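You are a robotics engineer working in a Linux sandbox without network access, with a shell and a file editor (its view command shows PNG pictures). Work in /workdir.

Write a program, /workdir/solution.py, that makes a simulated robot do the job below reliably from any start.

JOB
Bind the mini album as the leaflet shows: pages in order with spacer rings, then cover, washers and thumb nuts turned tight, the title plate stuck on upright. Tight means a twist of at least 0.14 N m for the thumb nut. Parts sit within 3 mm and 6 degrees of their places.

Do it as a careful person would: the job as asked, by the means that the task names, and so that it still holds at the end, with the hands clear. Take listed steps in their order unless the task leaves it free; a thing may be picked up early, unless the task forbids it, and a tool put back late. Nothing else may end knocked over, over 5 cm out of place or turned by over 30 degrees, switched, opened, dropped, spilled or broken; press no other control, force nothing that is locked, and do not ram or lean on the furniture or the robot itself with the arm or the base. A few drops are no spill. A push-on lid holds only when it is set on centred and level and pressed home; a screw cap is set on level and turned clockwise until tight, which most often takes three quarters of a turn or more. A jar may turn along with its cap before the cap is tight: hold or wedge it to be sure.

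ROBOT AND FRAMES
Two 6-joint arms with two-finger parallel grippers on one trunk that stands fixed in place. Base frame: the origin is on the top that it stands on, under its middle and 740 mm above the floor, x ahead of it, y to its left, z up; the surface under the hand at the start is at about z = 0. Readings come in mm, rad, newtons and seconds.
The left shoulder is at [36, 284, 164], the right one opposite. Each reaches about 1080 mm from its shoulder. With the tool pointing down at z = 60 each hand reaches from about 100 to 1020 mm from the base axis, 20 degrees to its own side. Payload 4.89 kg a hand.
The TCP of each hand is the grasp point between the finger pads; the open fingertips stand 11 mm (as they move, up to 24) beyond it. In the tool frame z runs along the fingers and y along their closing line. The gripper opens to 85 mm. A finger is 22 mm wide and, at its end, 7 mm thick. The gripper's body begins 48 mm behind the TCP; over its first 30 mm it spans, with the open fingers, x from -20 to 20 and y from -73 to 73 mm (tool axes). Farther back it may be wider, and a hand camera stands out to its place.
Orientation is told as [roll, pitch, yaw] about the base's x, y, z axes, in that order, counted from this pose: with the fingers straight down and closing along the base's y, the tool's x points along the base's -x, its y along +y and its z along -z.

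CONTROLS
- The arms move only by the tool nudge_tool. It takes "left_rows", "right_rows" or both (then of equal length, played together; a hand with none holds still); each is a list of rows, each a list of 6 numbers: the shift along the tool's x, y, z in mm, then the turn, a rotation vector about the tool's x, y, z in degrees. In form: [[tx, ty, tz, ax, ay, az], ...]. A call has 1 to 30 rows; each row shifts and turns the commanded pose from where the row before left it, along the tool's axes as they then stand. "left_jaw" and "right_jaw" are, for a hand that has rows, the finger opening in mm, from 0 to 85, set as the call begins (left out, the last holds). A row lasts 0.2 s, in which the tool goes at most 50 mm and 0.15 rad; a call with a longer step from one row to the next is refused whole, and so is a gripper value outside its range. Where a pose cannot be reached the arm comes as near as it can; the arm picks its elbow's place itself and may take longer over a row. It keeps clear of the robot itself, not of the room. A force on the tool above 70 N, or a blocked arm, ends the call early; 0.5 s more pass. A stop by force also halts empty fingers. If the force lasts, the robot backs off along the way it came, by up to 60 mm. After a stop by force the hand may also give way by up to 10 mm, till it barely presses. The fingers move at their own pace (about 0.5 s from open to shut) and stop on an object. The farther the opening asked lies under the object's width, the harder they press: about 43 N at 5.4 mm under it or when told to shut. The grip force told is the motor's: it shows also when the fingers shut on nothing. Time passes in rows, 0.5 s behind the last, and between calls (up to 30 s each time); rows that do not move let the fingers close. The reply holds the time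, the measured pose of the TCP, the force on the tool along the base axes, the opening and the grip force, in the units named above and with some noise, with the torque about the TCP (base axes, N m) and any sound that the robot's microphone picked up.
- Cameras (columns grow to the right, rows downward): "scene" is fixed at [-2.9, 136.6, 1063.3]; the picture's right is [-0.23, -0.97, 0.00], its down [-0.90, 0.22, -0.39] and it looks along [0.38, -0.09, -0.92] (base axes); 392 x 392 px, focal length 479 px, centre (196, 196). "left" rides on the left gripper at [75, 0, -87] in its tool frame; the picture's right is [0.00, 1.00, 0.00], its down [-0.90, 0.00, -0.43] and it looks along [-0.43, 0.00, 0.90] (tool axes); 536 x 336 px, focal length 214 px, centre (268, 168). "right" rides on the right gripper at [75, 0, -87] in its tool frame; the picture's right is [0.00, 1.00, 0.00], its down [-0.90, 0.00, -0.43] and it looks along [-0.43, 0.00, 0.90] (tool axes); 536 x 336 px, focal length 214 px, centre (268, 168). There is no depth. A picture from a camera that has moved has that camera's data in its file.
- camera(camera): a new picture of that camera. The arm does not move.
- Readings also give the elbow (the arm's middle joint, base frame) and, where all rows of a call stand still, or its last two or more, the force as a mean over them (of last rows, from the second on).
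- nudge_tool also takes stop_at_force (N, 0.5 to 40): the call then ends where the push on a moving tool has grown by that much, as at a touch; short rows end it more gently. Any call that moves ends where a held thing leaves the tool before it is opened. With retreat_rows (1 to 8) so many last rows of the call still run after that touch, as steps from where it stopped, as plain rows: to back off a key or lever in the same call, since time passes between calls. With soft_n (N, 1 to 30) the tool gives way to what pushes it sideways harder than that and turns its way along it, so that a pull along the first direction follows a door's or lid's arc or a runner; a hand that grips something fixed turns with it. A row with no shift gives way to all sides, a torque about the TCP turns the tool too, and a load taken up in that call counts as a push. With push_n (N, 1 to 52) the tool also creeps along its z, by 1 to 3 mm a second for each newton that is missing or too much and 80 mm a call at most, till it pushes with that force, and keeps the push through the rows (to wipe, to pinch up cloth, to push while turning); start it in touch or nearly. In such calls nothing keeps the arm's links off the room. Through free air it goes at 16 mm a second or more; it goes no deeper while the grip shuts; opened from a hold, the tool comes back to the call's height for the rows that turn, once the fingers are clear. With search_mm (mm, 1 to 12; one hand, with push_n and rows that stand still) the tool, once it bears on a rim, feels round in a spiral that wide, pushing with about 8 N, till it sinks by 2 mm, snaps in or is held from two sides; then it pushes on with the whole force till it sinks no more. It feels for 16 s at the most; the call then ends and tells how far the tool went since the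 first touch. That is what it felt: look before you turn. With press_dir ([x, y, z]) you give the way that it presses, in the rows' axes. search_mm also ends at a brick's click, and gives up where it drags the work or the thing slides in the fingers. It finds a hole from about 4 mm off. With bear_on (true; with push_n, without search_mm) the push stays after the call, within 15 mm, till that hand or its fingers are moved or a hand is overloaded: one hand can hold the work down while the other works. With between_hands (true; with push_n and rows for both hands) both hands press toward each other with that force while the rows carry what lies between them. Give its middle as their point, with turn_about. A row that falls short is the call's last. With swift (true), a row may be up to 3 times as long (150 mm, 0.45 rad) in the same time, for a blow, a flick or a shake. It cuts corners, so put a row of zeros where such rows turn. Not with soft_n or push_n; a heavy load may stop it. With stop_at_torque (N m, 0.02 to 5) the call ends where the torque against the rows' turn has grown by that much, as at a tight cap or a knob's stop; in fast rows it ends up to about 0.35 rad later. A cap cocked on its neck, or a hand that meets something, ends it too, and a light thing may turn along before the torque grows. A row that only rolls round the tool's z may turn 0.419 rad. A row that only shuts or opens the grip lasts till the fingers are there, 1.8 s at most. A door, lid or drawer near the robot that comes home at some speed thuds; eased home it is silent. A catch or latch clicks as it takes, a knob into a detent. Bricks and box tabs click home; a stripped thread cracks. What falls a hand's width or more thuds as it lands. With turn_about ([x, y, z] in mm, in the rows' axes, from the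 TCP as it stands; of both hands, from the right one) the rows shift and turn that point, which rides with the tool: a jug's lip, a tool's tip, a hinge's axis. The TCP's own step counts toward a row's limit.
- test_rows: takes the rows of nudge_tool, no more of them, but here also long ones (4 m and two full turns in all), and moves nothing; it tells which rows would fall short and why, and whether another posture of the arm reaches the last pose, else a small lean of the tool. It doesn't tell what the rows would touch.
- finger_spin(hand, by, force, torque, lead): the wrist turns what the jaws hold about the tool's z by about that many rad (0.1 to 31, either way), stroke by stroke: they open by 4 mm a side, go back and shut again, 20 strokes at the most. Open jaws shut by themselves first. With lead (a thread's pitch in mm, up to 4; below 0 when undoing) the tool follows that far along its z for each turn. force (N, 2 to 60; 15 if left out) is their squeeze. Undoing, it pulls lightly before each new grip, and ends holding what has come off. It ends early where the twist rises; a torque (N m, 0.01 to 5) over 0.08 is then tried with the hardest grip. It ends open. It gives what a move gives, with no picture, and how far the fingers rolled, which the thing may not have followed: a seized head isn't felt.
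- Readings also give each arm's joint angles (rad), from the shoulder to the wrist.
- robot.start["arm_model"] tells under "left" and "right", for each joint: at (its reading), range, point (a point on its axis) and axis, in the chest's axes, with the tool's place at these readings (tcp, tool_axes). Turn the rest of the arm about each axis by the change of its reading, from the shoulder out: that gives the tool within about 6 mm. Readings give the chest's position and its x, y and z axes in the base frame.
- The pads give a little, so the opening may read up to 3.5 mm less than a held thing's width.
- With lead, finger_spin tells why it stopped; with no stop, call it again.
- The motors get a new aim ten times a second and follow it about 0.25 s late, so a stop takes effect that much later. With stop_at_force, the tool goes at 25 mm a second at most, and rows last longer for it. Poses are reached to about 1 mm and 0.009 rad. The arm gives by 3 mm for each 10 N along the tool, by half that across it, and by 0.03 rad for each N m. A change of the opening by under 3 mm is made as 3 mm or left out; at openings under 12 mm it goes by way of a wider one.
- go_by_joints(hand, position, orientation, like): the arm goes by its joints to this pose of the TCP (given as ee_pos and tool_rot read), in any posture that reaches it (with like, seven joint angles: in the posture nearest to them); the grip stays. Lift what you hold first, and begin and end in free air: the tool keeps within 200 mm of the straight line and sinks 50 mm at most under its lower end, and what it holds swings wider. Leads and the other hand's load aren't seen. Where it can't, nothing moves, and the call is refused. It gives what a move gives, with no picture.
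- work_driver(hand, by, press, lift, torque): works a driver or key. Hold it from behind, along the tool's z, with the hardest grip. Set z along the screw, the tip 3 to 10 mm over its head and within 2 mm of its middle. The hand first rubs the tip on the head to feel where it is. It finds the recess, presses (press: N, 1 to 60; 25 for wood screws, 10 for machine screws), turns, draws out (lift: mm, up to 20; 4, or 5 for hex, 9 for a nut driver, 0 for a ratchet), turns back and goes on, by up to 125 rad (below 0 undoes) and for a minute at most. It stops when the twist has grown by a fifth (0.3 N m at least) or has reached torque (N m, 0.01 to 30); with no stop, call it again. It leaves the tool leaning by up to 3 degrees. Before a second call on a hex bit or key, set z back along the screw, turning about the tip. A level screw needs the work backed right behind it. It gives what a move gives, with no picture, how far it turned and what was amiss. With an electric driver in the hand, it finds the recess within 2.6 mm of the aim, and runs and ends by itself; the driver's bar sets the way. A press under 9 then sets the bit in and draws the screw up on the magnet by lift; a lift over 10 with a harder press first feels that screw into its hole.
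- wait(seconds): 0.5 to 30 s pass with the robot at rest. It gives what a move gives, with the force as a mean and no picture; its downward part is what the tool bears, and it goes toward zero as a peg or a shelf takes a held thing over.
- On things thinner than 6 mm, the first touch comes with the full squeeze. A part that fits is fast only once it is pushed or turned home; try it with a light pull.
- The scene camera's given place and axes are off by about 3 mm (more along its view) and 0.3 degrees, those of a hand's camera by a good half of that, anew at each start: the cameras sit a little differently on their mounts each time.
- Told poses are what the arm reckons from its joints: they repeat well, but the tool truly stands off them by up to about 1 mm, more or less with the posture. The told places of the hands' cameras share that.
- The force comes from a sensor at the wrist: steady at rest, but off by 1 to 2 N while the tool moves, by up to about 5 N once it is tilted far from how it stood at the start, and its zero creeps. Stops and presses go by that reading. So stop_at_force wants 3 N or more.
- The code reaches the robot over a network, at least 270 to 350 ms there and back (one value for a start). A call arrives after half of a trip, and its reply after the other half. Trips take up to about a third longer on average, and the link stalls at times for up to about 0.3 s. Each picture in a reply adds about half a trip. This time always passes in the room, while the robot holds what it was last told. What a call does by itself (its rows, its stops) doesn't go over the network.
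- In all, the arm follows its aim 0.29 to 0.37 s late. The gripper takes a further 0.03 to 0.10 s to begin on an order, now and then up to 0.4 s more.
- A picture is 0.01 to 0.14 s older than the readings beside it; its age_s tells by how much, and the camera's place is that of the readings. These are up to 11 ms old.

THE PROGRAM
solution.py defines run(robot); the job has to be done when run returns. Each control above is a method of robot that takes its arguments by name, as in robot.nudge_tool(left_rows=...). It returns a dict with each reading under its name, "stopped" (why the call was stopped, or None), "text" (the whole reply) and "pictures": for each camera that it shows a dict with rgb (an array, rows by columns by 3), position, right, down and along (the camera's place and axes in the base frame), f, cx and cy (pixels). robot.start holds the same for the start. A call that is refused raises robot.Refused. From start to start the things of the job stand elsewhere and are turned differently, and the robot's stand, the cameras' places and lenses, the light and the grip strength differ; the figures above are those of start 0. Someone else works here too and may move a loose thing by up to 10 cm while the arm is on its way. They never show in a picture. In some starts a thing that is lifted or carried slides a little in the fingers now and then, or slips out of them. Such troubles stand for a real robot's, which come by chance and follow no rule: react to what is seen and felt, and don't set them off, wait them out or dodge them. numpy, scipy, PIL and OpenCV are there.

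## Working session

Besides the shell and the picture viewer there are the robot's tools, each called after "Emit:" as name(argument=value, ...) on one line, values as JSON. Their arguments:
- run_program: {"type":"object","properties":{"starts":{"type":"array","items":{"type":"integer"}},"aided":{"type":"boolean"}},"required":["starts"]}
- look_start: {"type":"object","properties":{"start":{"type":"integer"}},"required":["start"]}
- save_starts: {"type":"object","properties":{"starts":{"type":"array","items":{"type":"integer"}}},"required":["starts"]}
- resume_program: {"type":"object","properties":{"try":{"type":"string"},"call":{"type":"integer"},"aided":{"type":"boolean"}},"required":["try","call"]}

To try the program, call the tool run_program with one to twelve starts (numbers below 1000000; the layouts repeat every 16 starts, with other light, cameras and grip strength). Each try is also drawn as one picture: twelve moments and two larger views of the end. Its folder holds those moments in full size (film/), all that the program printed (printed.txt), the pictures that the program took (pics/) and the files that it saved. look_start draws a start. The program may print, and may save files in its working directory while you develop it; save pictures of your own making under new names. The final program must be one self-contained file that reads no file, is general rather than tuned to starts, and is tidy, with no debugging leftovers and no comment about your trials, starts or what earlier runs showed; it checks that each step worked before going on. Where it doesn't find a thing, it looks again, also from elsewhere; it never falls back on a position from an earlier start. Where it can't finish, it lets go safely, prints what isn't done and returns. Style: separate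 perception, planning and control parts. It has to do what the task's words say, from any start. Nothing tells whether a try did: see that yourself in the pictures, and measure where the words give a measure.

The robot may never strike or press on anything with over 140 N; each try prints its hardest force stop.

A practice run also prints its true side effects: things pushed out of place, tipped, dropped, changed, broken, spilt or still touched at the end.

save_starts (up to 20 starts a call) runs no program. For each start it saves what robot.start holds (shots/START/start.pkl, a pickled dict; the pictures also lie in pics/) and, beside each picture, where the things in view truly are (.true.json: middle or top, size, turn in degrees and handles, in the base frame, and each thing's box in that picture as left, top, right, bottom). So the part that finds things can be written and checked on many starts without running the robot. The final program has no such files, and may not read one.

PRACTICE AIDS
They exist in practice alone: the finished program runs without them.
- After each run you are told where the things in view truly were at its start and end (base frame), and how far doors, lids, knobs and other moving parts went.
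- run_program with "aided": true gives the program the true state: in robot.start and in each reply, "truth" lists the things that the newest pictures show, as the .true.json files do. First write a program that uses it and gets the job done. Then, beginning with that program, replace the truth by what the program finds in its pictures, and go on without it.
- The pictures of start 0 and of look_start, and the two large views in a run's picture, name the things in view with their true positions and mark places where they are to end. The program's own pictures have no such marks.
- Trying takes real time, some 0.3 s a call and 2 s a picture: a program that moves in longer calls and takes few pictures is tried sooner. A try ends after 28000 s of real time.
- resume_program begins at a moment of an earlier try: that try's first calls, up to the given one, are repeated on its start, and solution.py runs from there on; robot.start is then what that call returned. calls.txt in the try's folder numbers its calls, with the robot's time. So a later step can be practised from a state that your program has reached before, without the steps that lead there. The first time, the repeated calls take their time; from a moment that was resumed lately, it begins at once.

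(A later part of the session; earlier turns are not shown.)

```bash
cd /workdir && wc -l src/*.py && cat src/a_head.py src/b_kit.py
```

```text
  130 src/a_head.py
  149 src/b_kit.py
  530 src/c_perception.py
  352 src/d_planning.py
  263 src/e_control.py
  400 src/f_job.py
 1824 total
"""Bind the mini album: pages and spacer rings, cover, washers, thumb nuts, title plate.

Lengths are in mm and angles in degrees unless a name says otherwise.  A part's frame has its
origin in the middle of its underside, z up and x toward the bound edge.
"""
import contextlib
import functools
import itertools
import math
import operator
from dataclasses import dataclass, field

import cv2
import numpy as np
from scipy.optimize import least_squares
from scipy.spatial.transform import Rotation

first = operator.itemgetter(0)


# ======================================================================================
# Geometry
# ======================================================================================

class Pose:
    """A rigid placement: position p and rotation matrix R."""

    def __init__(self, p=(0, 0, 0), R=None):
        self.p = np.array(p, float)
        self.R = np.eye(3) if R is None else R

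    def __matmul__(self, other):
        return Pose(self.p + self.R @ other.p, self.R @ other.R)

    def __add__(self, shift):
        return Pose(self.p + shift, self.R)

    def __call__(self, points):
        return np.asarray(points, float) @ self.R.T + self.p

    def inv(self):
        return Pose(-self.R.T @ self.p, self.R.T)

    def at_height(self, z):
        return Pose((self.p[0], self.p[1], z), self.R)

    @property
    def yaw(self):
        """Heading of the y axis, which is the closing line for a tool."""
        return math.degrees(math.atan2(-self.R[0, 1], self.R[1, 1]))

    @property
    def tilt(self):
        return math.degrees(math.acos(np.clip(self.R[2, 2], -1, 1)))


def turn(axis, degrees):
    return Rotation.from_euler(axis, degrees, degrees=True).as_matrix()


def spin(vector):
    return Rotation.from_rotvec(vector).as_matrix()


def spin_vector(R):
    return Rotation.from_matrix(R).as_rotvec()


def flat(p, yaw=0.0):
    """Pose of a thing that lies level."""
    return Pose(p, turn("z", yaw))


def wrap(degrees, period=360.0):
    return (degrees + period / 2) % period - period / 2


def unit(vectors):
    return vectors / (np.linalg.norm(vectors, axis=-1, keepdims=True) + 1e-12)


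def apart(a, b):
    """Distance between two points as seen from above."""
    return math.hypot(a[0] - b[0], a[1] - b[1])


# ======================================================================================
# The arm and the hand
# ======================================================================================

FINGERS_DOWN = np.diag([-1.0, 1.0, -1.0])
CAMERA_ON_TOOL = Pose((75, 0, -87), turn("y", -25.5) @ turn("z", 90))
PALM_ROW = 296                                  # the palm fills the picture below this row
CLEAR_GAZE = np.array([-0.14, 0.0, 0.99])       # middle of the view that the fingers leave free
ARM_BASE = np.array([60.0, 420.0, 164.0])       # of the left arm; the right one is its mirror image
UPPER_ARM, FOREARM, HAND_LENGTH = 425.0, 392.0, 242.0


def tool(p, yaw=0.0, lean=0.0, roll=0.0):
    """Tool pose with the fingers down; a positive lean swings the tips away from the camera."""
    return Pose(p, turn("z", yaw) @ turn("y", -lean) @ turn("x", roll) @ FINGERS_DOWN)


def arm_joints(side, pose):
    """Middles of both halves of an arm's elbow and of its three wrist joints for a tool pose."""
    mirror = np.array([1, 1 if side == "left" else -1, 1])
    hand = pose((0, 0, -HAND_LENGTH)) * mirror - ARM_BASE
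    heading = math.atan2(hand[1], hand[0]) + math.asin(min(1.0, 134 / math.hypot(*hand[:2])))
    outward, aside, up = turn("z", math.degrees(heading)).T
    link = np.cross(pose.R[:, 2] * mirror, aside)
    knuckle = hand - 100 * link / np.linalg.norm(link)
    wrist = knuckle + 127 * aside
    span = math.hypot(wrist @ outward, wrist @ up)
    bend = math.acos(np.clip((UPPER_ARM ** 2 + span ** 2 - FOREARM ** 2) / (2 * UPPER_ARM * span), -1, 1))
    rise = math.atan2(wrist @ up, wrist @ outward) + bend
    elbow = UPPER_ARM * (math.cos(rise) * outward + math.sin(rise) * up)
    return (np.array([elbow - 138 * aside, elbow, wrist, knuckle, hand]) + ARM_BASE) * mirror


def tip_length(jaw):
    """How far the fingertips stand beyond the TCP at an opening."""
    return float(np.interp(jaw, [0, 16, 24, 40, 57, 70, 85], [24.1, 24.5, 24.1, 22.6, 19.8, 16.3, 11]))


def finger_sections(jaw):
    """Cross sections of one finger from tip to palm: (z, half width in x, inner y, outer y)."""
    tip, face = tip_length(jaw), jaw / 2
    return [(tip, 11, face, face + 7.5), (tip - 16, 11, face, face + 8), (tip - 20, 11, face, face + 15),
            (tip - 38, 12, face, face + 25), (tip - 48, 19, face * 0.9, face + 33),
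            (-80, 20, 8, max(face + 33, 68))]


# ======================================================================================
# The kit: shapes of the parts, and the order that the leaflet shows
# ======================================================================================

BRIGHT, DARK, EITHER = 1, -1, 0     # how the inside of an edge compares with its outside
EDGE = np.dtype([("point", float, 3), ("normal", float, 3), ("tangent", float, 3),
                 ("contrast", float), ("wall", float), ("group", "U8")])


def level_edges(group, points, normals, z, contrast, wall=0):
    """Samples of level edges, with outward normals and the height of the wall below them."""
    return np.array([((x, y, z), (nx, ny, 0), (-ny, nx, 0), contrast, wall, group)
                     for (x, y), (nx, ny) in zip(points, normals)], EDGE)


def circle(group, radius, z, contrast, count, middle=(0, 0)):
    angles = (np.arange(count) + 0.5) * 2 * np.pi / count
    normals = np.column_stack([np.cos(angles), np.sin(angles)])
    return level_edges(group, np.add(middle, radius * normals), normals, z, contrast)


def rectangle(group, x0, x1, half_y, z, contrast, wall=0, corner=4, pitch=2.0, near_side=True):
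    xs = np.linspace(x0 + corner, x1 - corner, int((x1 - x0) / pitch))
    ys = np.linspace(corner - half_y, half_y - corner, int(half_y / pitch))
    samples = [((x, s * half_y), (0, s)) for x in xs for s in (-1, 1)] + [((x1, y), (1, 0)) for y in ys]
    if near_side:
        samples += [((x0, y), (-1, 0)) for y in ys]
    return level_edges(group, *zip(*samples), z, contrast, wall)


@dataclass(eq=False)
class Kind:
    """A kind of part: how it looks, how it is taken and where it sits in the album."""
    name: str
    size: tuple                 # extent along x, along y, height
    edges: list
    colour: str = ""
    count: int = 1
    is_round: bool = False
    waviness: float = 0.0       # how far its edges may seem to stray from the samples
    grip_x: float = 0.0         # where the fingers take it, and how wide it is there
    grip_width: float = 0.0
    grip_tips: float = 0.0      # height of the fingertips over its underside
    squeezes: tuple = (20,)     # how far under its width the jaw is set, stage by stage till the grip is firm
    firm_grip: float = 16.0
    seat_x: float = 0.0         # its origin's distance ahead of the posts when it is bound
    rise: float = 0.0           # how much it adds to the stack
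    boxes: tuple = ()           # its bulk where that isn't its full size: (x of the middle, extent along x, y, z)
    collar: float = 0.0         # height of a narrower foot

    def tilt(self, pose):
        """How far it is from lying the right way up; a disc without a collar may lie on either face."""
        return min(pose.tilt, 180 - pose.tilt) if self.is_round and not self.collar else pose.tilt

    def edges_seen_from(self, eye):
        """Edge samples for an eye given in the part's frame."""
        edges = np.concatenate(self.edges)
        edges["point"][:, 2] -= edges["wall"] * (((eye - edges["point"]) * edges["normal"]).sum(1) > 0)
        return edges


class Cylinder(Kind):
    """A ring or a nut, which may lie on either face, lean, or stand on its rim."""

    def edges_seen_from(self, eye):
        edges, height = np.concatenate(self.edges), self.size[2]
        toward = unit(eye - (0, 0, height / 2))
        rim = edges[edges["group"] == "rim"]
        if abs(toward[2]) < 0.3:
            edges = rim[abs(rim["normal"] @ toward) > 0.5]
        if abs(toward[2]) < 0.8:
            foot = rim[rim["normal"] @ toward > 0.3]
            foot["point"][:, 2] = self.collar
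            side = unit(np.cross((0, 0, 1), toward))
            flanks = np.array([(s * side * self.size[0] / 2 + (0, 0, z), s * side, (0, 0, 1), EITHER, 0, "rim")
                               for s in (-1, 1) for z in np.linspace(self.collar, height, 6)[1:-1]], EDGE)
            edges = np.concatenate([edges, foot[::2], flanks])
        if toward[2] < 0:
            edges["point"][:, 2] = height + self.collar * (edges["group"] == "rim") - edges["point"][:, 2]
        return edges


POST_Y = 42.0
HOLE_RADIUS = 2.65


def page(colour):
    edges = [rectangle("photo", -17.0, 5.0, 41.6, 11, BRIGHT, corner=2),
             rectangle("outline", -22, 27.1, 60, 3, EITHER, wall=3, pitch=2.5, near_side=False),
             *(circle("hole", HOLE_RADIUS, 3, DARK, 12, (19, y)) for y in (-POST_Y, POST_Y))]
    return Kind(colour + " page", (56, 120, 11), edges, colour, boxes=((0, 56, 120, 3), (-6, 24, 86, 11)),
                grip_x=-6.0, grip_width=24, grip_tips=4.8, seat_x=-19.0, rise=2.9)


def disc(shape, name, width, height, rim, **more):
    edges = [circle("rim", rim, height, EITHER, 32), circle("hole", HOLE_RADIUS, height, DARK, 12)]
    return shape(name, (width, width, height), edges, is_round=True, grip_width=width, rise=height, **more)


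PAGES = [page(colour) for colour in ("orange", "green", "yellow", "purple")]
RING = disc(Cylinder, "spacer ring", 16, 8, 8.05, count=8, grip_tips=2.0)
NUT = disc(Cylinder, "thumb nut", 20, 12, 10.25, count=2, grip_tips=3.0, colour="yellow orange", collar=3.0)
WASHER = disc(Kind, "washer", 24, 3, 11.8, count=2, grip_tips=-2.0, colour="orange", waviness=0.7)
FRAME_X = -8.5
COVER = Kind("cover", (57, 124, 3.5),
             [rectangle("outline", -28.5, 28.5, 62, 3.5, DARK, wall=3.5, pitch=2.5),
              *(rectangle("frame", FRAME_X - 10.2 - d, FRAME_X + 10.2 + d, 26.1 + d, 3.5, contrast)
                for d, contrast in ((0.8, BRIGHT), (-0.8, DARK)))],
             "dark", waviness=0.4, grip_width=57, grip_tips=-3, squeezes=(4, 7, 10), seat_x=-19.5, rise=3.5)
PLATE = Kind("title plate", (22, 54, 6), [rectangle("label", -9.6, 9.6, 25.5, 6, BRIGHT, pitch=1.5)],
             "cream", waviness=0.3, grip_width=22, grip_tips=1.5, squeezes=(0.8, 1.0, 1.2, 1.4), firm_grip=0.9,
             seat_x=COVER.seat_x + FRAME_X, rise=6)
TITLE_SIZE = (9, 42)
BACK = Kind("back cover", (57, 124, 3.7), [rectangle("outline", -28.5, 28.5, 62, 3.7, DARK, wall=2, pitch=1.5)],
            "dark", seat_x=-19.5, rise=3.7)
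BOARD = Kind("board", (330, 660, 8), [rectangle("outline", -165, 165, 330, 8, DARK, wall=6, corner=15, pitch=8)])
SHEETS = PAGES + [COVER]
LOOSE_KINDS = SHEETS + [PLATE, WASHER, NUT, RING]

BACK_ON_BOARD = Pose((15.5, 0, 8))
JIG_STOPS = [(32, 46, 3, 8), (12.3, 65, 8, 3)]      # around the back cover, in mirrored fours: middle and half size
PEDESTAL = 8.0                      # height of the blocks that the flat parts are laid out on
LEAFLET_FOOT, LEAFLET_HALF_WIDTH = 165.0, 210.0     # in the board's frame
LEAFLET_RUN, LEAFLET_HEIGHT = 138.0, 265.0
WALL_X, WALL_Y = 375.0, -645.0      # the pinboard on the back wall, and the side wall
SHAFT_TOP, STUD_TOP = 63.0, 72.0    # heights over the table of a post's shoulder and of its threaded end
THREAD_START = 67.2                 # height at which a nut that is set on comes to rest in the thread


@dataclass(eq=False)
class Step:
    """A part, and its seat in the album's frame, whose origin is on the table midway between the posts."""
    kind: Kind
    seat: Pose

    def __str__(self):
        side = {1: " on the left post", -1: " on the right post", 0: ""}[int(np.sign(self.seat.p[1]))]
        return f"{self.kind.name}{side} at {self.seat.p[2]:.0f} mm"


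def leaflet_steps():
    """The back cover, which is there already, and all that goes on it, in the leaflet's order."""
    steps, level = [], BOARD.size[2]
    for kind in (BACK, *(layer for sheet in PAGES for layer in (sheet, RING)), COVER, WASHER, NUT):
        steps += [Step(kind, Pose((kind.seat_x, y, level))) for y in ((POST_Y, -POST_Y) if kind.is_round else (0,))]
        level += kind.rise
    return steps + [Step(PLATE, Pose((PLATE.seat_x, 0, level - NUT.rise - WASHER.rise)))]
```

```bash
cd /workdir && cat src/d_planning.py
```

```text
# ======================================================================================
# Planning: free space
# ======================================================================================

TRAVEL_HEIGHT = 122.0       # TCP height at which the fingers and their load clear the posts
JAW_ROOM = 11.0             # how much wider than a part the fingers stand around it
TIP_ROOM = 1.3              # how far the fingertips keep over the floor
JOINT_ROOM = 88.0           # how far the middles of the arm's joints keep from the walls and the leaflet


@dataclass
class Block:
    """An upright obstacle whose footprint is a rectangle with rounded corners."""
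    pose: Pose
    half: tuple
    top: float
    radius: float = 0.0
    margin: float = 5.0         # the room that the hand likes to leave around it
    is_certain: bool = True

    def distance(self, points):
        """How far beside it the nearest of those points stays that don't pass over it."""
        beyond = abs(self.pose.inv()(points[points[:, 2] < self.top + 0.5])[:, :2]) - self.half + self.radius
        gaps = np.linalg.norm(np.maximum(beyond, 0), axis=1) + np.minimum(beyond.max(1), 0) - self.radius
        return gaps.min(initial=np.inf)


def blocks_around(part):
    kind, half = part.kind, np.array(part.kind.size[:2]) / 2
    if part.is_level and kind.boxes:
        return [Block(part.pose @ Pose((x, 0, 0)), (a / 2, b / 2), part.pose.p[2] + height) for x, a, b, height in kind.boxes]
    return [Block(flat(part.middle, part.pose.yaw), half, part.heights[1], radius=half[0] * kind.is_round)]


def blocks_under(part):
    """The blocks that a flat part is laid out on: two bars under a long one, else one under its middle."""
    half, top = np.array(part.kind.size[:2]) / 2, part.pose.p[2]
    if half[1] > 50:
        return [Block(part.pose @ Pose((0, y, 0)), (half[0] - 7, 6), top) for y in (-30, 30)]
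    return [Block(part.pose, half - 4, top)]


@functools.lru_cache
def hand_points(jaw):
    """Points on the fingers, the gripper's body, the camera and the wrist, in the tool's frame."""
    def grid(xs, ys, z):
        return [(x, y, z) for x in xs for y in ys]

    points = []
    for z, half, inner, outer in finger_sections(jaw)[:-1]:
        points += grid(np.linspace(-half, half, 5), (-outer, -inner, inner, outer), z)
    points += grid((-20, 0, 20), np.linspace(-73, 73, 7), -48) + grid((50, 75, 102), (-25, 0, 25), -66)
    points += [(radius * math.cos(a), radius * math.sin(a), z)
               for radius, z in ((45, -78), (66, -190)) for a in np.arange(12) * np.pi / 6]
    return np.array(points)


def lowest_point(pose, jaw):
    return pose(hand_points(jaw))[:, 2].min()


class Layout:
    """What is known of the workplace: the board, what stands around it, and the loose and the bound parts."""

    def __init__(self, board):
        self.board = board
        back = board @ BACK_ON_BOARD
        self.loose, self.bound = [], [Sighting(BACK, back)]
        self.pedestals = []     # middles of the parts that were found laid out on blocks
        self.doubted = []       # places where a close look didn't bear out a sighting
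        self.fixtures = [Block(board, np.array(BOARD.size[:2]) / 2, BOARD.size[2], margin=3),
                         *(Block(back @ Pose((x * i, y * j, 0)), half, back.p[2] + 5, margin=3)
                           for x, y, *half in JIG_STOPS for i in (-1, 1) for j in (-1, 1)),
                         *(Block(back @ Pose((-BACK.seat_x, y, 0)), (4, 4), STUD_TOP + 4, radius=4) for y in (-POST_Y, POST_Y)),
                         Block(board @ Pose((WALL_X + 200, 0, 0)), (200, 1000), 2000, margin=20)]
        for top in np.arange(10, LEAFLET_HEIGHT + 10, 10):
            depth = WALL_X - LEAFLET_FOOT - LEAFLET_RUN * (top - 10) / LEAFLET_HEIGHT
            self.fixtures.append(Block(board @ Pose((WALL_X - depth / 2, 0, 0)), (depth / 2, LEAFLET_HALF_WIDTH + 3), top, margin=10))
        for side in (-1, 1):        # other people's things lie beside the board
            self.fixtures.append(Block(board @ Pose((0, side * 500, 0)), (220, 135), 120, margin=10, is_certain=False))

    def note_pedestals(self):
        """Count the blocks that the flat parts are laid out on among the fixtures."""
        for part in self.loose:
            lift = part.heights[0] - surface_height(self.board, part.middle)
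            if part.is_level and not isinstance(part.kind, Cylinder) and abs(lift - PEDESTAL) < 3:
                self.pedestals.append(part.middle)
                self.fixtures += blocks_under(part)

    def is_on_pedestal(self, part):
        return part.is_level and any(np.linalg.norm(part.middle - middle) < 4 for middle in self.pedestals)

    def is_in_the_way(self, part):
        return any(covers(other, part.middle, 10) for other in self.loose + self.bound if other is not part)

    def doubts(self, part):
        return sum(apart(part.middle, place) < 6 for place in self.doubted)

    def is_plausible(self, part):
        """Whether something known bears a part, and close looks haven't belied it there twice."""
        foot = np.array([(*part.middle[:2], part.heights[0] - 5)])
        is_borne = foot[0, 2] < 0 or any(b.is_certain and b.distance(foot) < part.kind.size[1] / 2 for b in self.obstacles())
        return is_borne and self.doubts(part) < 2

    def obstacles(self, without=None):
        return self.fixtures + [block for part in self.loose + self.bound if part is not without for block in blocks_around(part)]

    def has_room_for_arm(self, side, pose):
        x, y, z = self.board.inv()(arm_joints(side, pose)).T
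        slope = math.atan2(LEAFLET_HEIGHT, LEAFLET_RUN)
        off_leaflet = np.hypot(np.maximum(z * math.cos(slope) - (x - LEAFLET_FOOT) * math.sin(slope), 0),
                               np.maximum(abs(y) - LEAFLET_HALF_WIDTH, 0))
        return min(WALL_X - x.max(), y.min() - WALL_Y, off_leaflet.min()) > JOINT_ROOM

    @property
    def home(self):
        return tool((*self.board.p[:2], 170))

    def route(self, start, goal, height=TRAVEL_HEIGHT):
        """Up, across and down again, keeping in front of the leaflet on the way."""
        ends = [pose.at_height(max(pose.p[2], height)) for pose in (start, goal)]
        gates = [pose + self.board.R[:, 0] * min(0, LEAFLET_FOOT - 25 - self.board.inv()(pose.p)[0]) for pose in ends]
        return [ends[0], *gates, ends[1], goal]


def crowding(pose, jaw, blocks):
    """How badly the hand would be hemmed in at a pose; infinite where it would touch something."""
    points, cost = pose(hand_points(jaw)), 0.0
    for block in blocks:
        distance = block.distance(points)
        if distance < 0.7 and block.is_certain:
            return math.inf
        cost += max(0.0, 1 - distance / block.margin) * (10 if block.is_certain else 1)
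    return cost


# ======================================================================================
# Planning: where to look from, how to grasp, where to set down
# ======================================================================================

# Views of the workplace: x and y of the target on the board, distance, yaw, lean, roll.
ALBUM_ORBIT = [(0, 0, 300, 0, 0, 0), (10, 0, 200, -60, 0, 0), (10, 0, 200, -120, 0, 0), (10, 0, 210, 0, -25, 0),
               (10, 0, 200, 0, 0, 20), (10, 0, 200, 0, 15, -20), (10, 0, 200, 60, 0, 0), (10, 0, 200, 120, 0, 0),
               (-20, 250, 310, 90, 15, 0)]
SURVEY = [ALBUM_ORBIT[0], (-170, 0, 300, 0, -25, 0), (-170, -170, 300, -20, -25, 0), (-20, -250, 310, -90, 15, 0),
          (150, -260, 320, -60, 15, 0), *ALBUM_ORBIT[1:-1], (-150, 200, 320, 120, 15, 0), ALBUM_ORBIT[-1],
          (150, 260, 320, 60, 15, 0)]
SECOND_SURVEY = [(x, y, 240, yaw, lean, 0) for x, y, yaw, lean in (
    (100, 130, 0, 0), (110, 300, 45, 10), (220, 290, 80, 10), (-30, 330, 30, -10), (-130, 230, 0, -30),
    (-230, 130, 0, -35), (-90, 80, 0, -10), (-220, -40, 0, -30), (-90, -100, 0, -10), (-200, -200, -20, -25),
    (-60, -300, -45, 0), (110, -300, -60, 10), (220, -290, -80, 10), (100, -130, 0, 0), (90, 0, 0, 0))]
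OVERVIEWS = [tool((380, 40, 320)), tool((380, 160, 340)), tool((380, -80, 340)), tool((450, 40, 380), lean=10)]


def look_pose(target, distance, yaw=0.0, lean=0.0, roll=0.0):
    """Tool pose whose camera has a point in the clear part of its picture."""
    R = tool((0, 0, 0), yaw, lean, roll).R
    return Pose(np.asarray(target) - R @ (CAMERA_ON_TOOL.p + distance * CLEAR_GAZE), R)


def survey_poses(board, views):
    return [look_pose(board((x, y, BOARD.size[2])), *rest) for x, y, *rest in views]


def search_poses(layout, point):
    """Poses with room for the hand from which the surroundings of a point are seen."""
    target = (*point[:2], BOARD.size[2])
    poses = [look_pose(target, 250, yaw, lean) for yaw, lean in
             ((-70, 10), (-35, -20), (0, 10), (0, -25), (35, -20), (70, 10), (115, 20))]
    return [pose for pose in poses if crowding(pose + (0, 0, -20), 85, layout.fixtures) < 1]


def album_poses(album, level):
    """Two poses from which the top of the stack is seen from almost straight above."""
    return [tool(album((30, y, max(level + 80, TRAVEL_HEIGHT))), album.yaw) for y in (28, -28)]


def park_pose(side, swing=0.0):
    """An arm's waiting pose, high up; a swing inward takes its shoulder out of the other arm's way."""
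    x, y, _ = turn("z", -swing) @ (430, -133, 0)
    sign = 1 if side == "left" else -1
    return tool((60 + x, sign * (420 + y), 600), -sign * swing)


@dataclass(eq=False)
class Grasp:
    """A way to take a part: the tool's yaw and lean, and how far toward the camera the part lies in the fingers."""
    part: Sighting
    floor: float
    yaw: float
    lean: float = 0.0
    shift: float = 0.0
    miss: tuple = (0, 0, 0)     # how far off its planned pose the tool stood when the fingers closed

    travel_height = TRAVEL_HEIGHT
    slants = ((0, 0), (-20, 0), (20, 0), (-45, 0))      # leans and rolls that the part may be laid down with

    @property
    def width(self):
        return self.part.kind.grip_width

    @property
    def opening(self):
        return self.width + JAW_ROOM

    @property
    def is_square(self):
        """Whether the tool stands at right angles to the part's face."""
        return not isinstance(self.part.kind, Cylinder) or (self.part.is_level and not self.lean)

    @property
    def frame(self):
        """The part's pose, with a ring or a nut counted as turned with the tool."""
        part = self.part
        if isinstance(part.kind, Cylinder) and self.is_square:
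            return part.pose @ flat((0, 0, 0), self.yaw - part.pose.yaw)
        return part.pose

    @property
    def pose(self):
        kind, frame = self.part.kind, self.frame
        if self.is_square:
            heading = wrap(self.yaw - frame.yaw)
            heading = heading if kind.is_round else math.copysign(90, heading)
            pose = frame @ tool((kind.grip_x, 0, kind.grip_tips + tip_length(self.width)), heading)
        else:
            pose = tool(self.part.middle, self.yaw, self.lean)
        pose = pose @ Pose((-self.shift, 0, 0))
        too_low = max(0.0, self.floor + TIP_ROOM - lowest_point(pose, self.width))
        return pose @ Pose((0, 0, too_low / pose.R[2, 2]))

    def backed_off(self, distance):
        return self.pose @ Pose((0, 0, -distance)) if self.is_square else self.pose + (0, 0, distance)

    @property
    def is_grazing(self):
        """Whether the part is so thin and lies so low that the fingertips have to graze what it lies on."""
        return self.part.kind.grip_tips < 0 and lowest_point(self.pose, self.width) < self.floor + TIP_ROOM + 0.1

    @property
    def hold(self):
        """The part's pose in the tool's frame."""
        return (self.pose @ Pose(self.miss)).inv() @ self.frame

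    @property
    def laying_slant(self):
        """The tool's slant at which the part, when it is let go, comes nearest to falling the right way up."""
        return min(self.slants, key=lambda slant: self.laid_tilt(slant) + abs(sum(slant)) / 10)

    def laid_tilt(self, slant):
        return max(35.0, self.part.kind.tilt(tool((0, 0, 0), 0, *slant) @ self.hold))

    @property
    def suits_album(self):
        """A ring has to sit toward the pads' front edge, which else would meet the page's photo."""
        is_centred = 1 <= self.shift <= 4 if self.part.kind is RING else self.shift == 0
        return is_centred and self.is_square

    def look_poses(self, is_cramped):
        return [self.pose @ Pose((0 if is_cramped else -45, 0, -95)), self.backed_off(35)]


class EdgePinch(Grasp):
    """A pinch at the upper edge of a page or cover that leans steeply, from which it is laid on its back."""
    is_square = False
    travel_height = TRAVEL_HEIGHT + 50
    slants = ((0, -45), (0, 45))
    depth = 13.0

    @property
    def width(self):
        return self.part.kind.rise

    @property
    def pose(self):
        outward, _, normal = self.part.pose.R.T
        inward, across = -outward * np.sign(outward[2]), normal * np.sign(normal @ turn("z", self.yaw)[:, 1])
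        reach = self.depth - self.part.kind.size[0] / 2 - tip_length(self.width)
        return Pose(self.part.pose((0, 0, self.width / 2)) + reach * inward,
                    np.column_stack([np.cross(across, inward), across, inward]))

    def backed_off(self, distance):
        return self.pose @ Pose((0, 0, -distance))

    def look_poses(self, is_cramped):
        aside = unit(self.part.pose.R[:, 2] * (1, 1, 0))
        return [tool(self.part.middle + aside * distance + (0, 0, 100), self.yaw) for distance in (60, 30)]


def grasp_options(part):
    """The yaws and leans that a part can be taken with, each with the shifts to try."""
    kind = part.kind
    if not kind.is_round:
        return [(wrap(part.pose.yaw + side), 0, (0,)) for side in (90, -90) if part.pose.tilt < 65]
    if isinstance(kind, Cylinder) and 15 < part.pose.tilt < 165:
        axis = math.degrees(math.atan2(part.pose.R[1, 2], part.pose.R[0, 2]))
        return [(wrap(axis + aside + about), 0, range(-8, 9, 2)) for aside in (0, -10, 10, -20, 20) for about in (0, 180)]
    shifts = (1.5, 4, -5, 6.5, -8, 8) if kind is RING else (0, -4, 4, -8, 8)
    options = [(yaw, 0, shifts) for yaw in range(-165, 166, 15)]
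    if isinstance(kind, Cylinder):      # leaning pads reach low only at one corner
        leans = (-18, 18, 35) if part.pose.tilt > 90 else (-18, 18)
        options += [(yaw, lean, np.copysign((7, 2), lean)) for lean in leans for yaw in range(-150, 151, 30)]
    return options


def plan_grasps(layout, part):
    """For each yaw and lean that leaves the hand room, the best grasp of a part; the best of all first."""
    blocks, ground = layout.obstacles(without=part), surface_height(layout.board, part.middle)
    floors = [ground] + [part.heights[0]] * int(part.heights[0] > ground + 3)

    def cost(grasp):
        return (crowding(grasp.pose, grasp.opening, blocks) + abs(grasp.yaw - 1) / 60 + abs(grasp.lean) / 3
                + 0.7 * abs(grasp.shift) + 15 * (not grasp.suits_album) + 20 * abs(grasp.hold.R[1, 2])
                + grasp.laid_tilt(grasp.laying_slant) + 5 * (grasp.floor > ground))

    ranked = [min(((cost(g), g) for g in (Grasp(part, floor, yaw, lean, shift) for floor in floors for shift in shifts)), key=first)
              for yaw, lean, shifts in grasp_options(part)]
    if part.kind in SHEETS and abs(part.pose.R[2, 0]) > 0.65:
        ranked += [(cost(g), g) for g in (EdgePinch(part, ground, wrap(part.pose.yaw + side)) for side in (90, -90))]
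    return [grasp for price, grasp in sorted(ranked, key=first) if price < math.inf]


def plan_unhooking(grasp, album):
    """Tool poses that lift a sheet off a post that it hangs on, after levelling it, since it would jam aslant."""
    normal = grasp.part.pose.R[:, 2]
    levelling = unit(np.cross(normal, (0, 0, 1))) * math.radians(grasp.part.pose.tilt)
    for hole, y in itertools.product(grasp.part.holes, (-POST_Y, POST_Y)):
        if grasp.is_square and apart(hole, album((0, y, 0))) < 4 and hole[2] < STUD_TOP + 2:
            arc = [Pose(hole, spin(levelling * k / 5)) @ (grasp.pose + -hole) for k in range(1, 6)]
            return arc + [arc[-1].at_height(TRAVEL_HEIGHT)]
    return []


def plan_set_downs(layout, grasp):
    """Tool poses that leave a held part lying: on the pedestal that it came from, or on a free spot of the board."""
    kind, hold = grasp.part.kind, grasp.hold
    if layout.is_on_pedestal(grasp.part):
        return [grasp.pose]
    blocks, ranked = layout.obstacles(), []
    for yaw in (0,) if kind.is_round else (math.copysign(90, grasp.yaw), 0):
        R = tool((0, 0, 0), yaw, *grasp.laying_slant).R
        held = Sighting(kind, Pose(R=R) @ hold)
        lowest = min(lowest_point(Pose(R=R), grasp.width), held.heights[0])
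        rim = held.pose(kind.edges_seen_from(np.array([0, 0, 1000.0]))["point"][::3]) * (1, 1, 0)
        for x, y in itertools.product(range(-110, 111, 20), range(-190, 191, 20)):
            spot = layout.board((x, y, BOARD.size[2] + 1)) - held.middle * (1, 1, 0)
            room = min(block.distance(spot + rim) for block in blocks)
            pose = Pose(spot - (0, 0, lowest), R)
            ranked.append((crowding(pose, grasp.opening, blocks) - min(room, 42) + math.hypot(x + 70, y) / 30, pose))
    return [pose for cost, pose in sorted(ranked, key=first)[:12] if cost < math.inf]
```

```bash
cd /workdir && cat src/e_control.py
```

```text
# ======================================================================================
# Control: one arm
# ======================================================================================

STILL = [0.0] * 6
MOST_ROWS = 30
ROOMY_X = 540.0     # a hand that is nearer than this has free air over it
GIVE = 0.25         # mm that the arm yields along the tool for each newton


class Mishap(Exception):
    """Something went wrong that another attempt may mend."""


class Arm:
    """Moves an arm through poses of the base frame, keeping track of its commanded pose."""

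    def __init__(self, robot, side):
        self.robot, self.side, self.reply = robot, side, robot.start
        self.aim = self.pose
        self.calibration = Calibration()

    def reading(self, name):
        return self.reply[f"{self.side}_{name}"]

    @property
    def pose(self):
        return Pose(self.reading("ee_pos"), Rotation.from_euler("xyz", self.reading("tool_rot")).as_matrix() @ FINGERS_DOWN)

    @property
    def opening(self):
        return self.reading("gripper_width")

    def look(self):
        picture = self.robot.camera(camera=self.side)["pictures"][self.side]
        return View(picture, self.pose.p, self.opening, self.calibration)

    def rows_along(self, path, step=45.0, swing=0.13):
        """Rows that lead through poses in straight lines; large turns go by way of yaw 0, not of 180."""
        rows, start = [], self.aim
        for goal in path:
            halfway = [tool((start.p + goal.p) / 2, (start.yaw + goal.yaw) / 2)] * (abs(start.yaw - goal.yaw) > 150)
            for end in halfway + [goal]:
                shift, twist = start.R.T @ (end.p - start.p), spin_vector(start.R.T @ end.R)
                count = math.ceil(max(np.linalg.norm(shift) / step, np.linalg.norm(twist) / swing) - 1e-6)
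                rows += [np.r_[spin(twist * i / count).T @ shift / count, np.degrees(twist) / count].tolist()
                         for i in range(count)]
                start = end
        return rows or [STILL]

    def can_reach(self, *path):
        try:
            reply = self.robot.test_rows(**{f"{self.side}_rows": self.rows_along(path, 400, 1.5)})
        except self.robot.Refused:
            return False
        return "every row is in reach" in reply["text"]

    def play(self, rows, jaw=None, **options):
        """Run rows; gives the reason if they were stopped."""
        if jaw is not None:
            options[f"{self.side}_jaw"] = float(np.clip(jaw, 0, 85))
        for n in range(0, len(rows), MOST_ROWS):
            self.reply = self.robot.nudge_tool(**{f"{self.side}_rows": rows[n:n + MOST_ROWS]}, **options)
            if self.reply["stopped"]:
                break
        return self.reply["stopped"]

    def give_up_move(self, reason):
        self.aim = self.pose
        raise Mishap(f"the {self.side} arm stopped: {reason}")

    def move(self, *path, jaw=None, step=45.0):
        """Go through poses where nothing is to be touched."""
        goal = path[-1]
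        for way in (path, [goal]):
            stop = self.play(self.rows_along(way, step) + [STILL], jaw)
            error, twist = self.pose.p - goal.p, spin_vector(self.pose.R @ goal.R.T)
            miss = max(*abs(error), *abs(twist) * 100)
            if stop or not 3 < miss < 8 or np.linalg.norm(self.reading("ft_force")) > 7:
                break
            self.aim = self.pose
        if stop or miss > 3:
            self.give_up_move(stop or "it fell short")
        gain = 0.2 * (np.linalg.norm(self.reading("ft_force")) < 2.5)
        self.aim = Pose(goal.p + gain * error, spin(gain * twist) @ goal.R)

    def feel(self, goal, step, force):
        """Go straight toward a pose, by steps that set the pace; tells whether something was touched."""
        stop = self.play(self.rows_along([goal], step), stop_at_force=force)
        if stop and "as much" not in stop:
            self.give_up_move(stop)
        self.aim = self.pose if stop else goal
        return bool(stop)

    def lower(self, z, step=0.6, force=3.0):
        """Feel down to a height; tells whether something was touched."""
        start = self.aim
        is_touching = z <= start.p[2] and self.feel(start.at_height(z), step, force)
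        self.aim = start.at_height(self.aim.p[2])
        return is_touching

    def rise(self, z):
        """Get up to a height from a pose that may be close under the pinboard, or behind the leaflet's top."""
        for _ in range(4):
            if self.aim.p[0] < ROOMY_X or not self.feel(self.aim + (-45, 0, 0), 5, 5):
                break
            self.feel(self.aim + (3, 0, 15), 5, 5)
        self.move(self.aim.at_height(max(z, self.aim.p[2])))

    def set_jaw(self, opening):
        if self.play([STILL] * 3, opening):
            self.aim = self.pose

    def push(self, rows, force):
        """Run rows that end where they began while bearing down with a force."""
        stop = self.play(rows, push_n=force)
        if stop:
            self.give_up_move(stop)
        self.aim = self.aim.at_height(self.pose.p[2] - GIVE * force)

    def bear_down(self, depth):
        """Press for a while by aiming under the surface that the tool touches; gives the force."""
        deep = self.aim + (0, 0, -depth)
        stop = self.play(self.rows_along([deep], 0.8) + [STILL] * 14)
        if stop:
            self.give_up_move(stop)
        self.aim = deep
        return self.reading("ft_force")[2]

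    def weigh(self):
        """The downward force on the tool at rest."""
        self.play([STILL] * 4)
        return -self.reading("ft_force")[2]

    def grip_force(self, readings):
        forces = []
        for _ in range(readings):
            self.play([STILL])
            forces.append(self.reading("grip_force"))
        return np.mean(forces)

    def spin(self, pitch, home):
        """Turn a nut clockwise stroke by stroke, then the open hand back to a pose; tells whether the twist rose."""
        self.reply = self.robot.finger_spin(hand=self.side, by=31, force=15, torque=0.2, lead=pitch)
        stop, wound = self.reply["stopped"], 90 - wrap(self.pose.yaw + 90)
        self.play([[0, 0, 0, 0, 0, -wound / 15]] * 15)
        self.aim = self.pose
        self.move(home)
        return bool(stop)


# ======================================================================================
# Control: handling the parts
# ======================================================================================

WIGGLE_RADII = (1.2, 1.6, 2.2, 2.8, 1.6, 3.4, 2.2, 1.2)
SEAT_LEEWAY = 1.1
ASTRIDE = 12.0      # opening at which the fingertips stand on either side of a post
THREAD_PITCH = 0.8
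BEARING_TWIST, FINAL_TWIST = 0.16, 0.25     # N m
STICKING_DEPTH, LEAST_STICKING_FORCE = 7.0, 8.0


def is_gripping(arm, width):
    return abs(arm.opening - width) < 2


def take(arm, grasp):
    """Lower the open fingers around a part, close them and check that it is between them."""
    pose, kind, width = grasp.pose, grasp.part.kind, grasp.width
    arm.move(grasp.backed_off(35), grasp.backed_off(kind.size[2] + 8))
    if arm.feel(pose, 2.0, 5) and arm.aim.p[2] > pose.p[2] + 1:
        raise Mishap("the fingers met something on their way down")
    if grasp.is_grazing:        # the fingers grow longer as they close
        arm.lower(pose.p[2] - 8)
        arm.move(arm.aim + (0, 0, tip_length(width) - tip_length(grasp.opening) - 0.2))
    for squeeze in kind.squeezes:
        if kind is PLATE:       # the jaw doesn't follow small changes
            arm.set_jaw(width + 4)
        arm.set_jaw(width - squeeze)
        if arm.grip_force(3 if kind is PLATE else 1) > kind.firm_grip:
            break
    if not is_gripping(arm, width):
        arm.set_jaw(grasp.opening)
        raise Mishap("the fingers didn't close on it")
    grasp.miss = pose.inv()(arm.pose.p) * (1, 0, 1)
    if grasp.is_grazing and grasp.part.is_level:
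        grasp.miss[2] = lowest_point(pose, width) - grasp.part.heights[0]


def let_go(arm, width):
    arm.set_jaw(width + 8)
    arm.move(arm.aim @ Pose((0, 0, -25)))


def wiggle(arm, radius):
    """Circle under a light push, so that a part caught on a post's end or shoulder drops over it."""
    t = np.arange(21)
    spiral = np.minimum(t / 18 * radius, (20 - t) / 2)[:, None] * np.column_stack([np.cos(0.9 * t), np.sin(0.9 * t)])
    arm.push([[*shift, 0, 0, 0, 0] for shift in np.diff(spiral, axis=0).tolist()], 2.5)


def check_grip(arm, kind):
    if not is_gripping(arm, kind.grip_width):
        raise Mishap("it has left the fingers")


def slide_on(arm, kind, ledges, seat):
    """Lower the held part over the posts, past ledges that it may catch on, to its seat; all are TCP heights."""
    weight, leeway = arm.weigh(), SEAT_LEEWAY
    for radius in WIGGLE_RADII:
        any(arm.lower(z + 2.5, step=2.5, force=5) or arm.lower(z - 3.5) for z in (*ledges, seat))
        check_grip(arm, kind)
        gap = arm.aim.p[2] - seat
        if gap < leeway:
            return
        leeway += 0.9 * (gap < 4)
        wiggle(arm, radius)
    caught = arm.aim
    arm.move(caught + (0, 0, 4))
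    if arm.weigh() - weight < 0.8:
        raise Mishap("it doesn't slide down the posts")
    arm.lower(caught.p[2])      # the album hangs on it, so it has taken hold


def rub_down(arm, pose):
    """Rub down what has caught on a post, with the fingertips astride it; at a pose they meet it when it is seated."""
    for radius in WIGGLE_RADII[:3]:
        if not arm.lower(pose.p[2] - 1, step=1.2) or arm.aim.p[2] < pose.p[2] + SEAT_LEEWAY:
            return
        wiggle(arm, radius)


def twist(arm, pose, torque):
    """Grip a nut hard and give it one slow stroke; tells whether the twist rose to a torque."""
    arm.move(pose @ Pose(R=turn("z", -30)), jaw=NUT.grip_width + JAW_ROOM)
    arm.set_jaw(0)
    stop = arm.play([[0, 0, 0, 0, 0, 2.0]] * MOST_ROWS, stop_at_torque=torque) if is_gripping(arm, NUT.grip_width) else None
    arm.aim = arm.pose
    arm.set_jaw(NUT.grip_width + JAW_ROOM)
    return "torque grew" in (stop or "")


def tighten(arm, pose):
    """Turn a nut till it bears, and on to the final twist or as far as the pads hold; tells whether it bore."""
    if not any(twist(arm, pose, BEARING_TWIST) for _ in range(3)):
        return False
    twist(arm, pose, FINAL_TWIST)
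    return True


def press_on(arm, point, yaw):
    """Press on a point with one corner of the shut fingertips, since a light part can cling to their flat ends."""
    tip, half, _, edge = finger_sections(0)[0]
    pose = tool(point, yaw, lean=20, roll=20) @ Pose((-half, edge, -tip))
    arm.move(pose + (0, 0, 15), jaw=0)
    is_pressed = arm.lower(pose.p[2] + 2, step=2.5) or arm.lower(pose.p[2] - 7)
    is_pressed = is_pressed and arm.bear_down(STICKING_DEPTH) > LEAST_STICKING_FORCE
    arm.move(pose + (0, 0, 3), step=1.0)
    if not is_pressed:
        raise Mishap("it wasn't felt under the fingertip")
```

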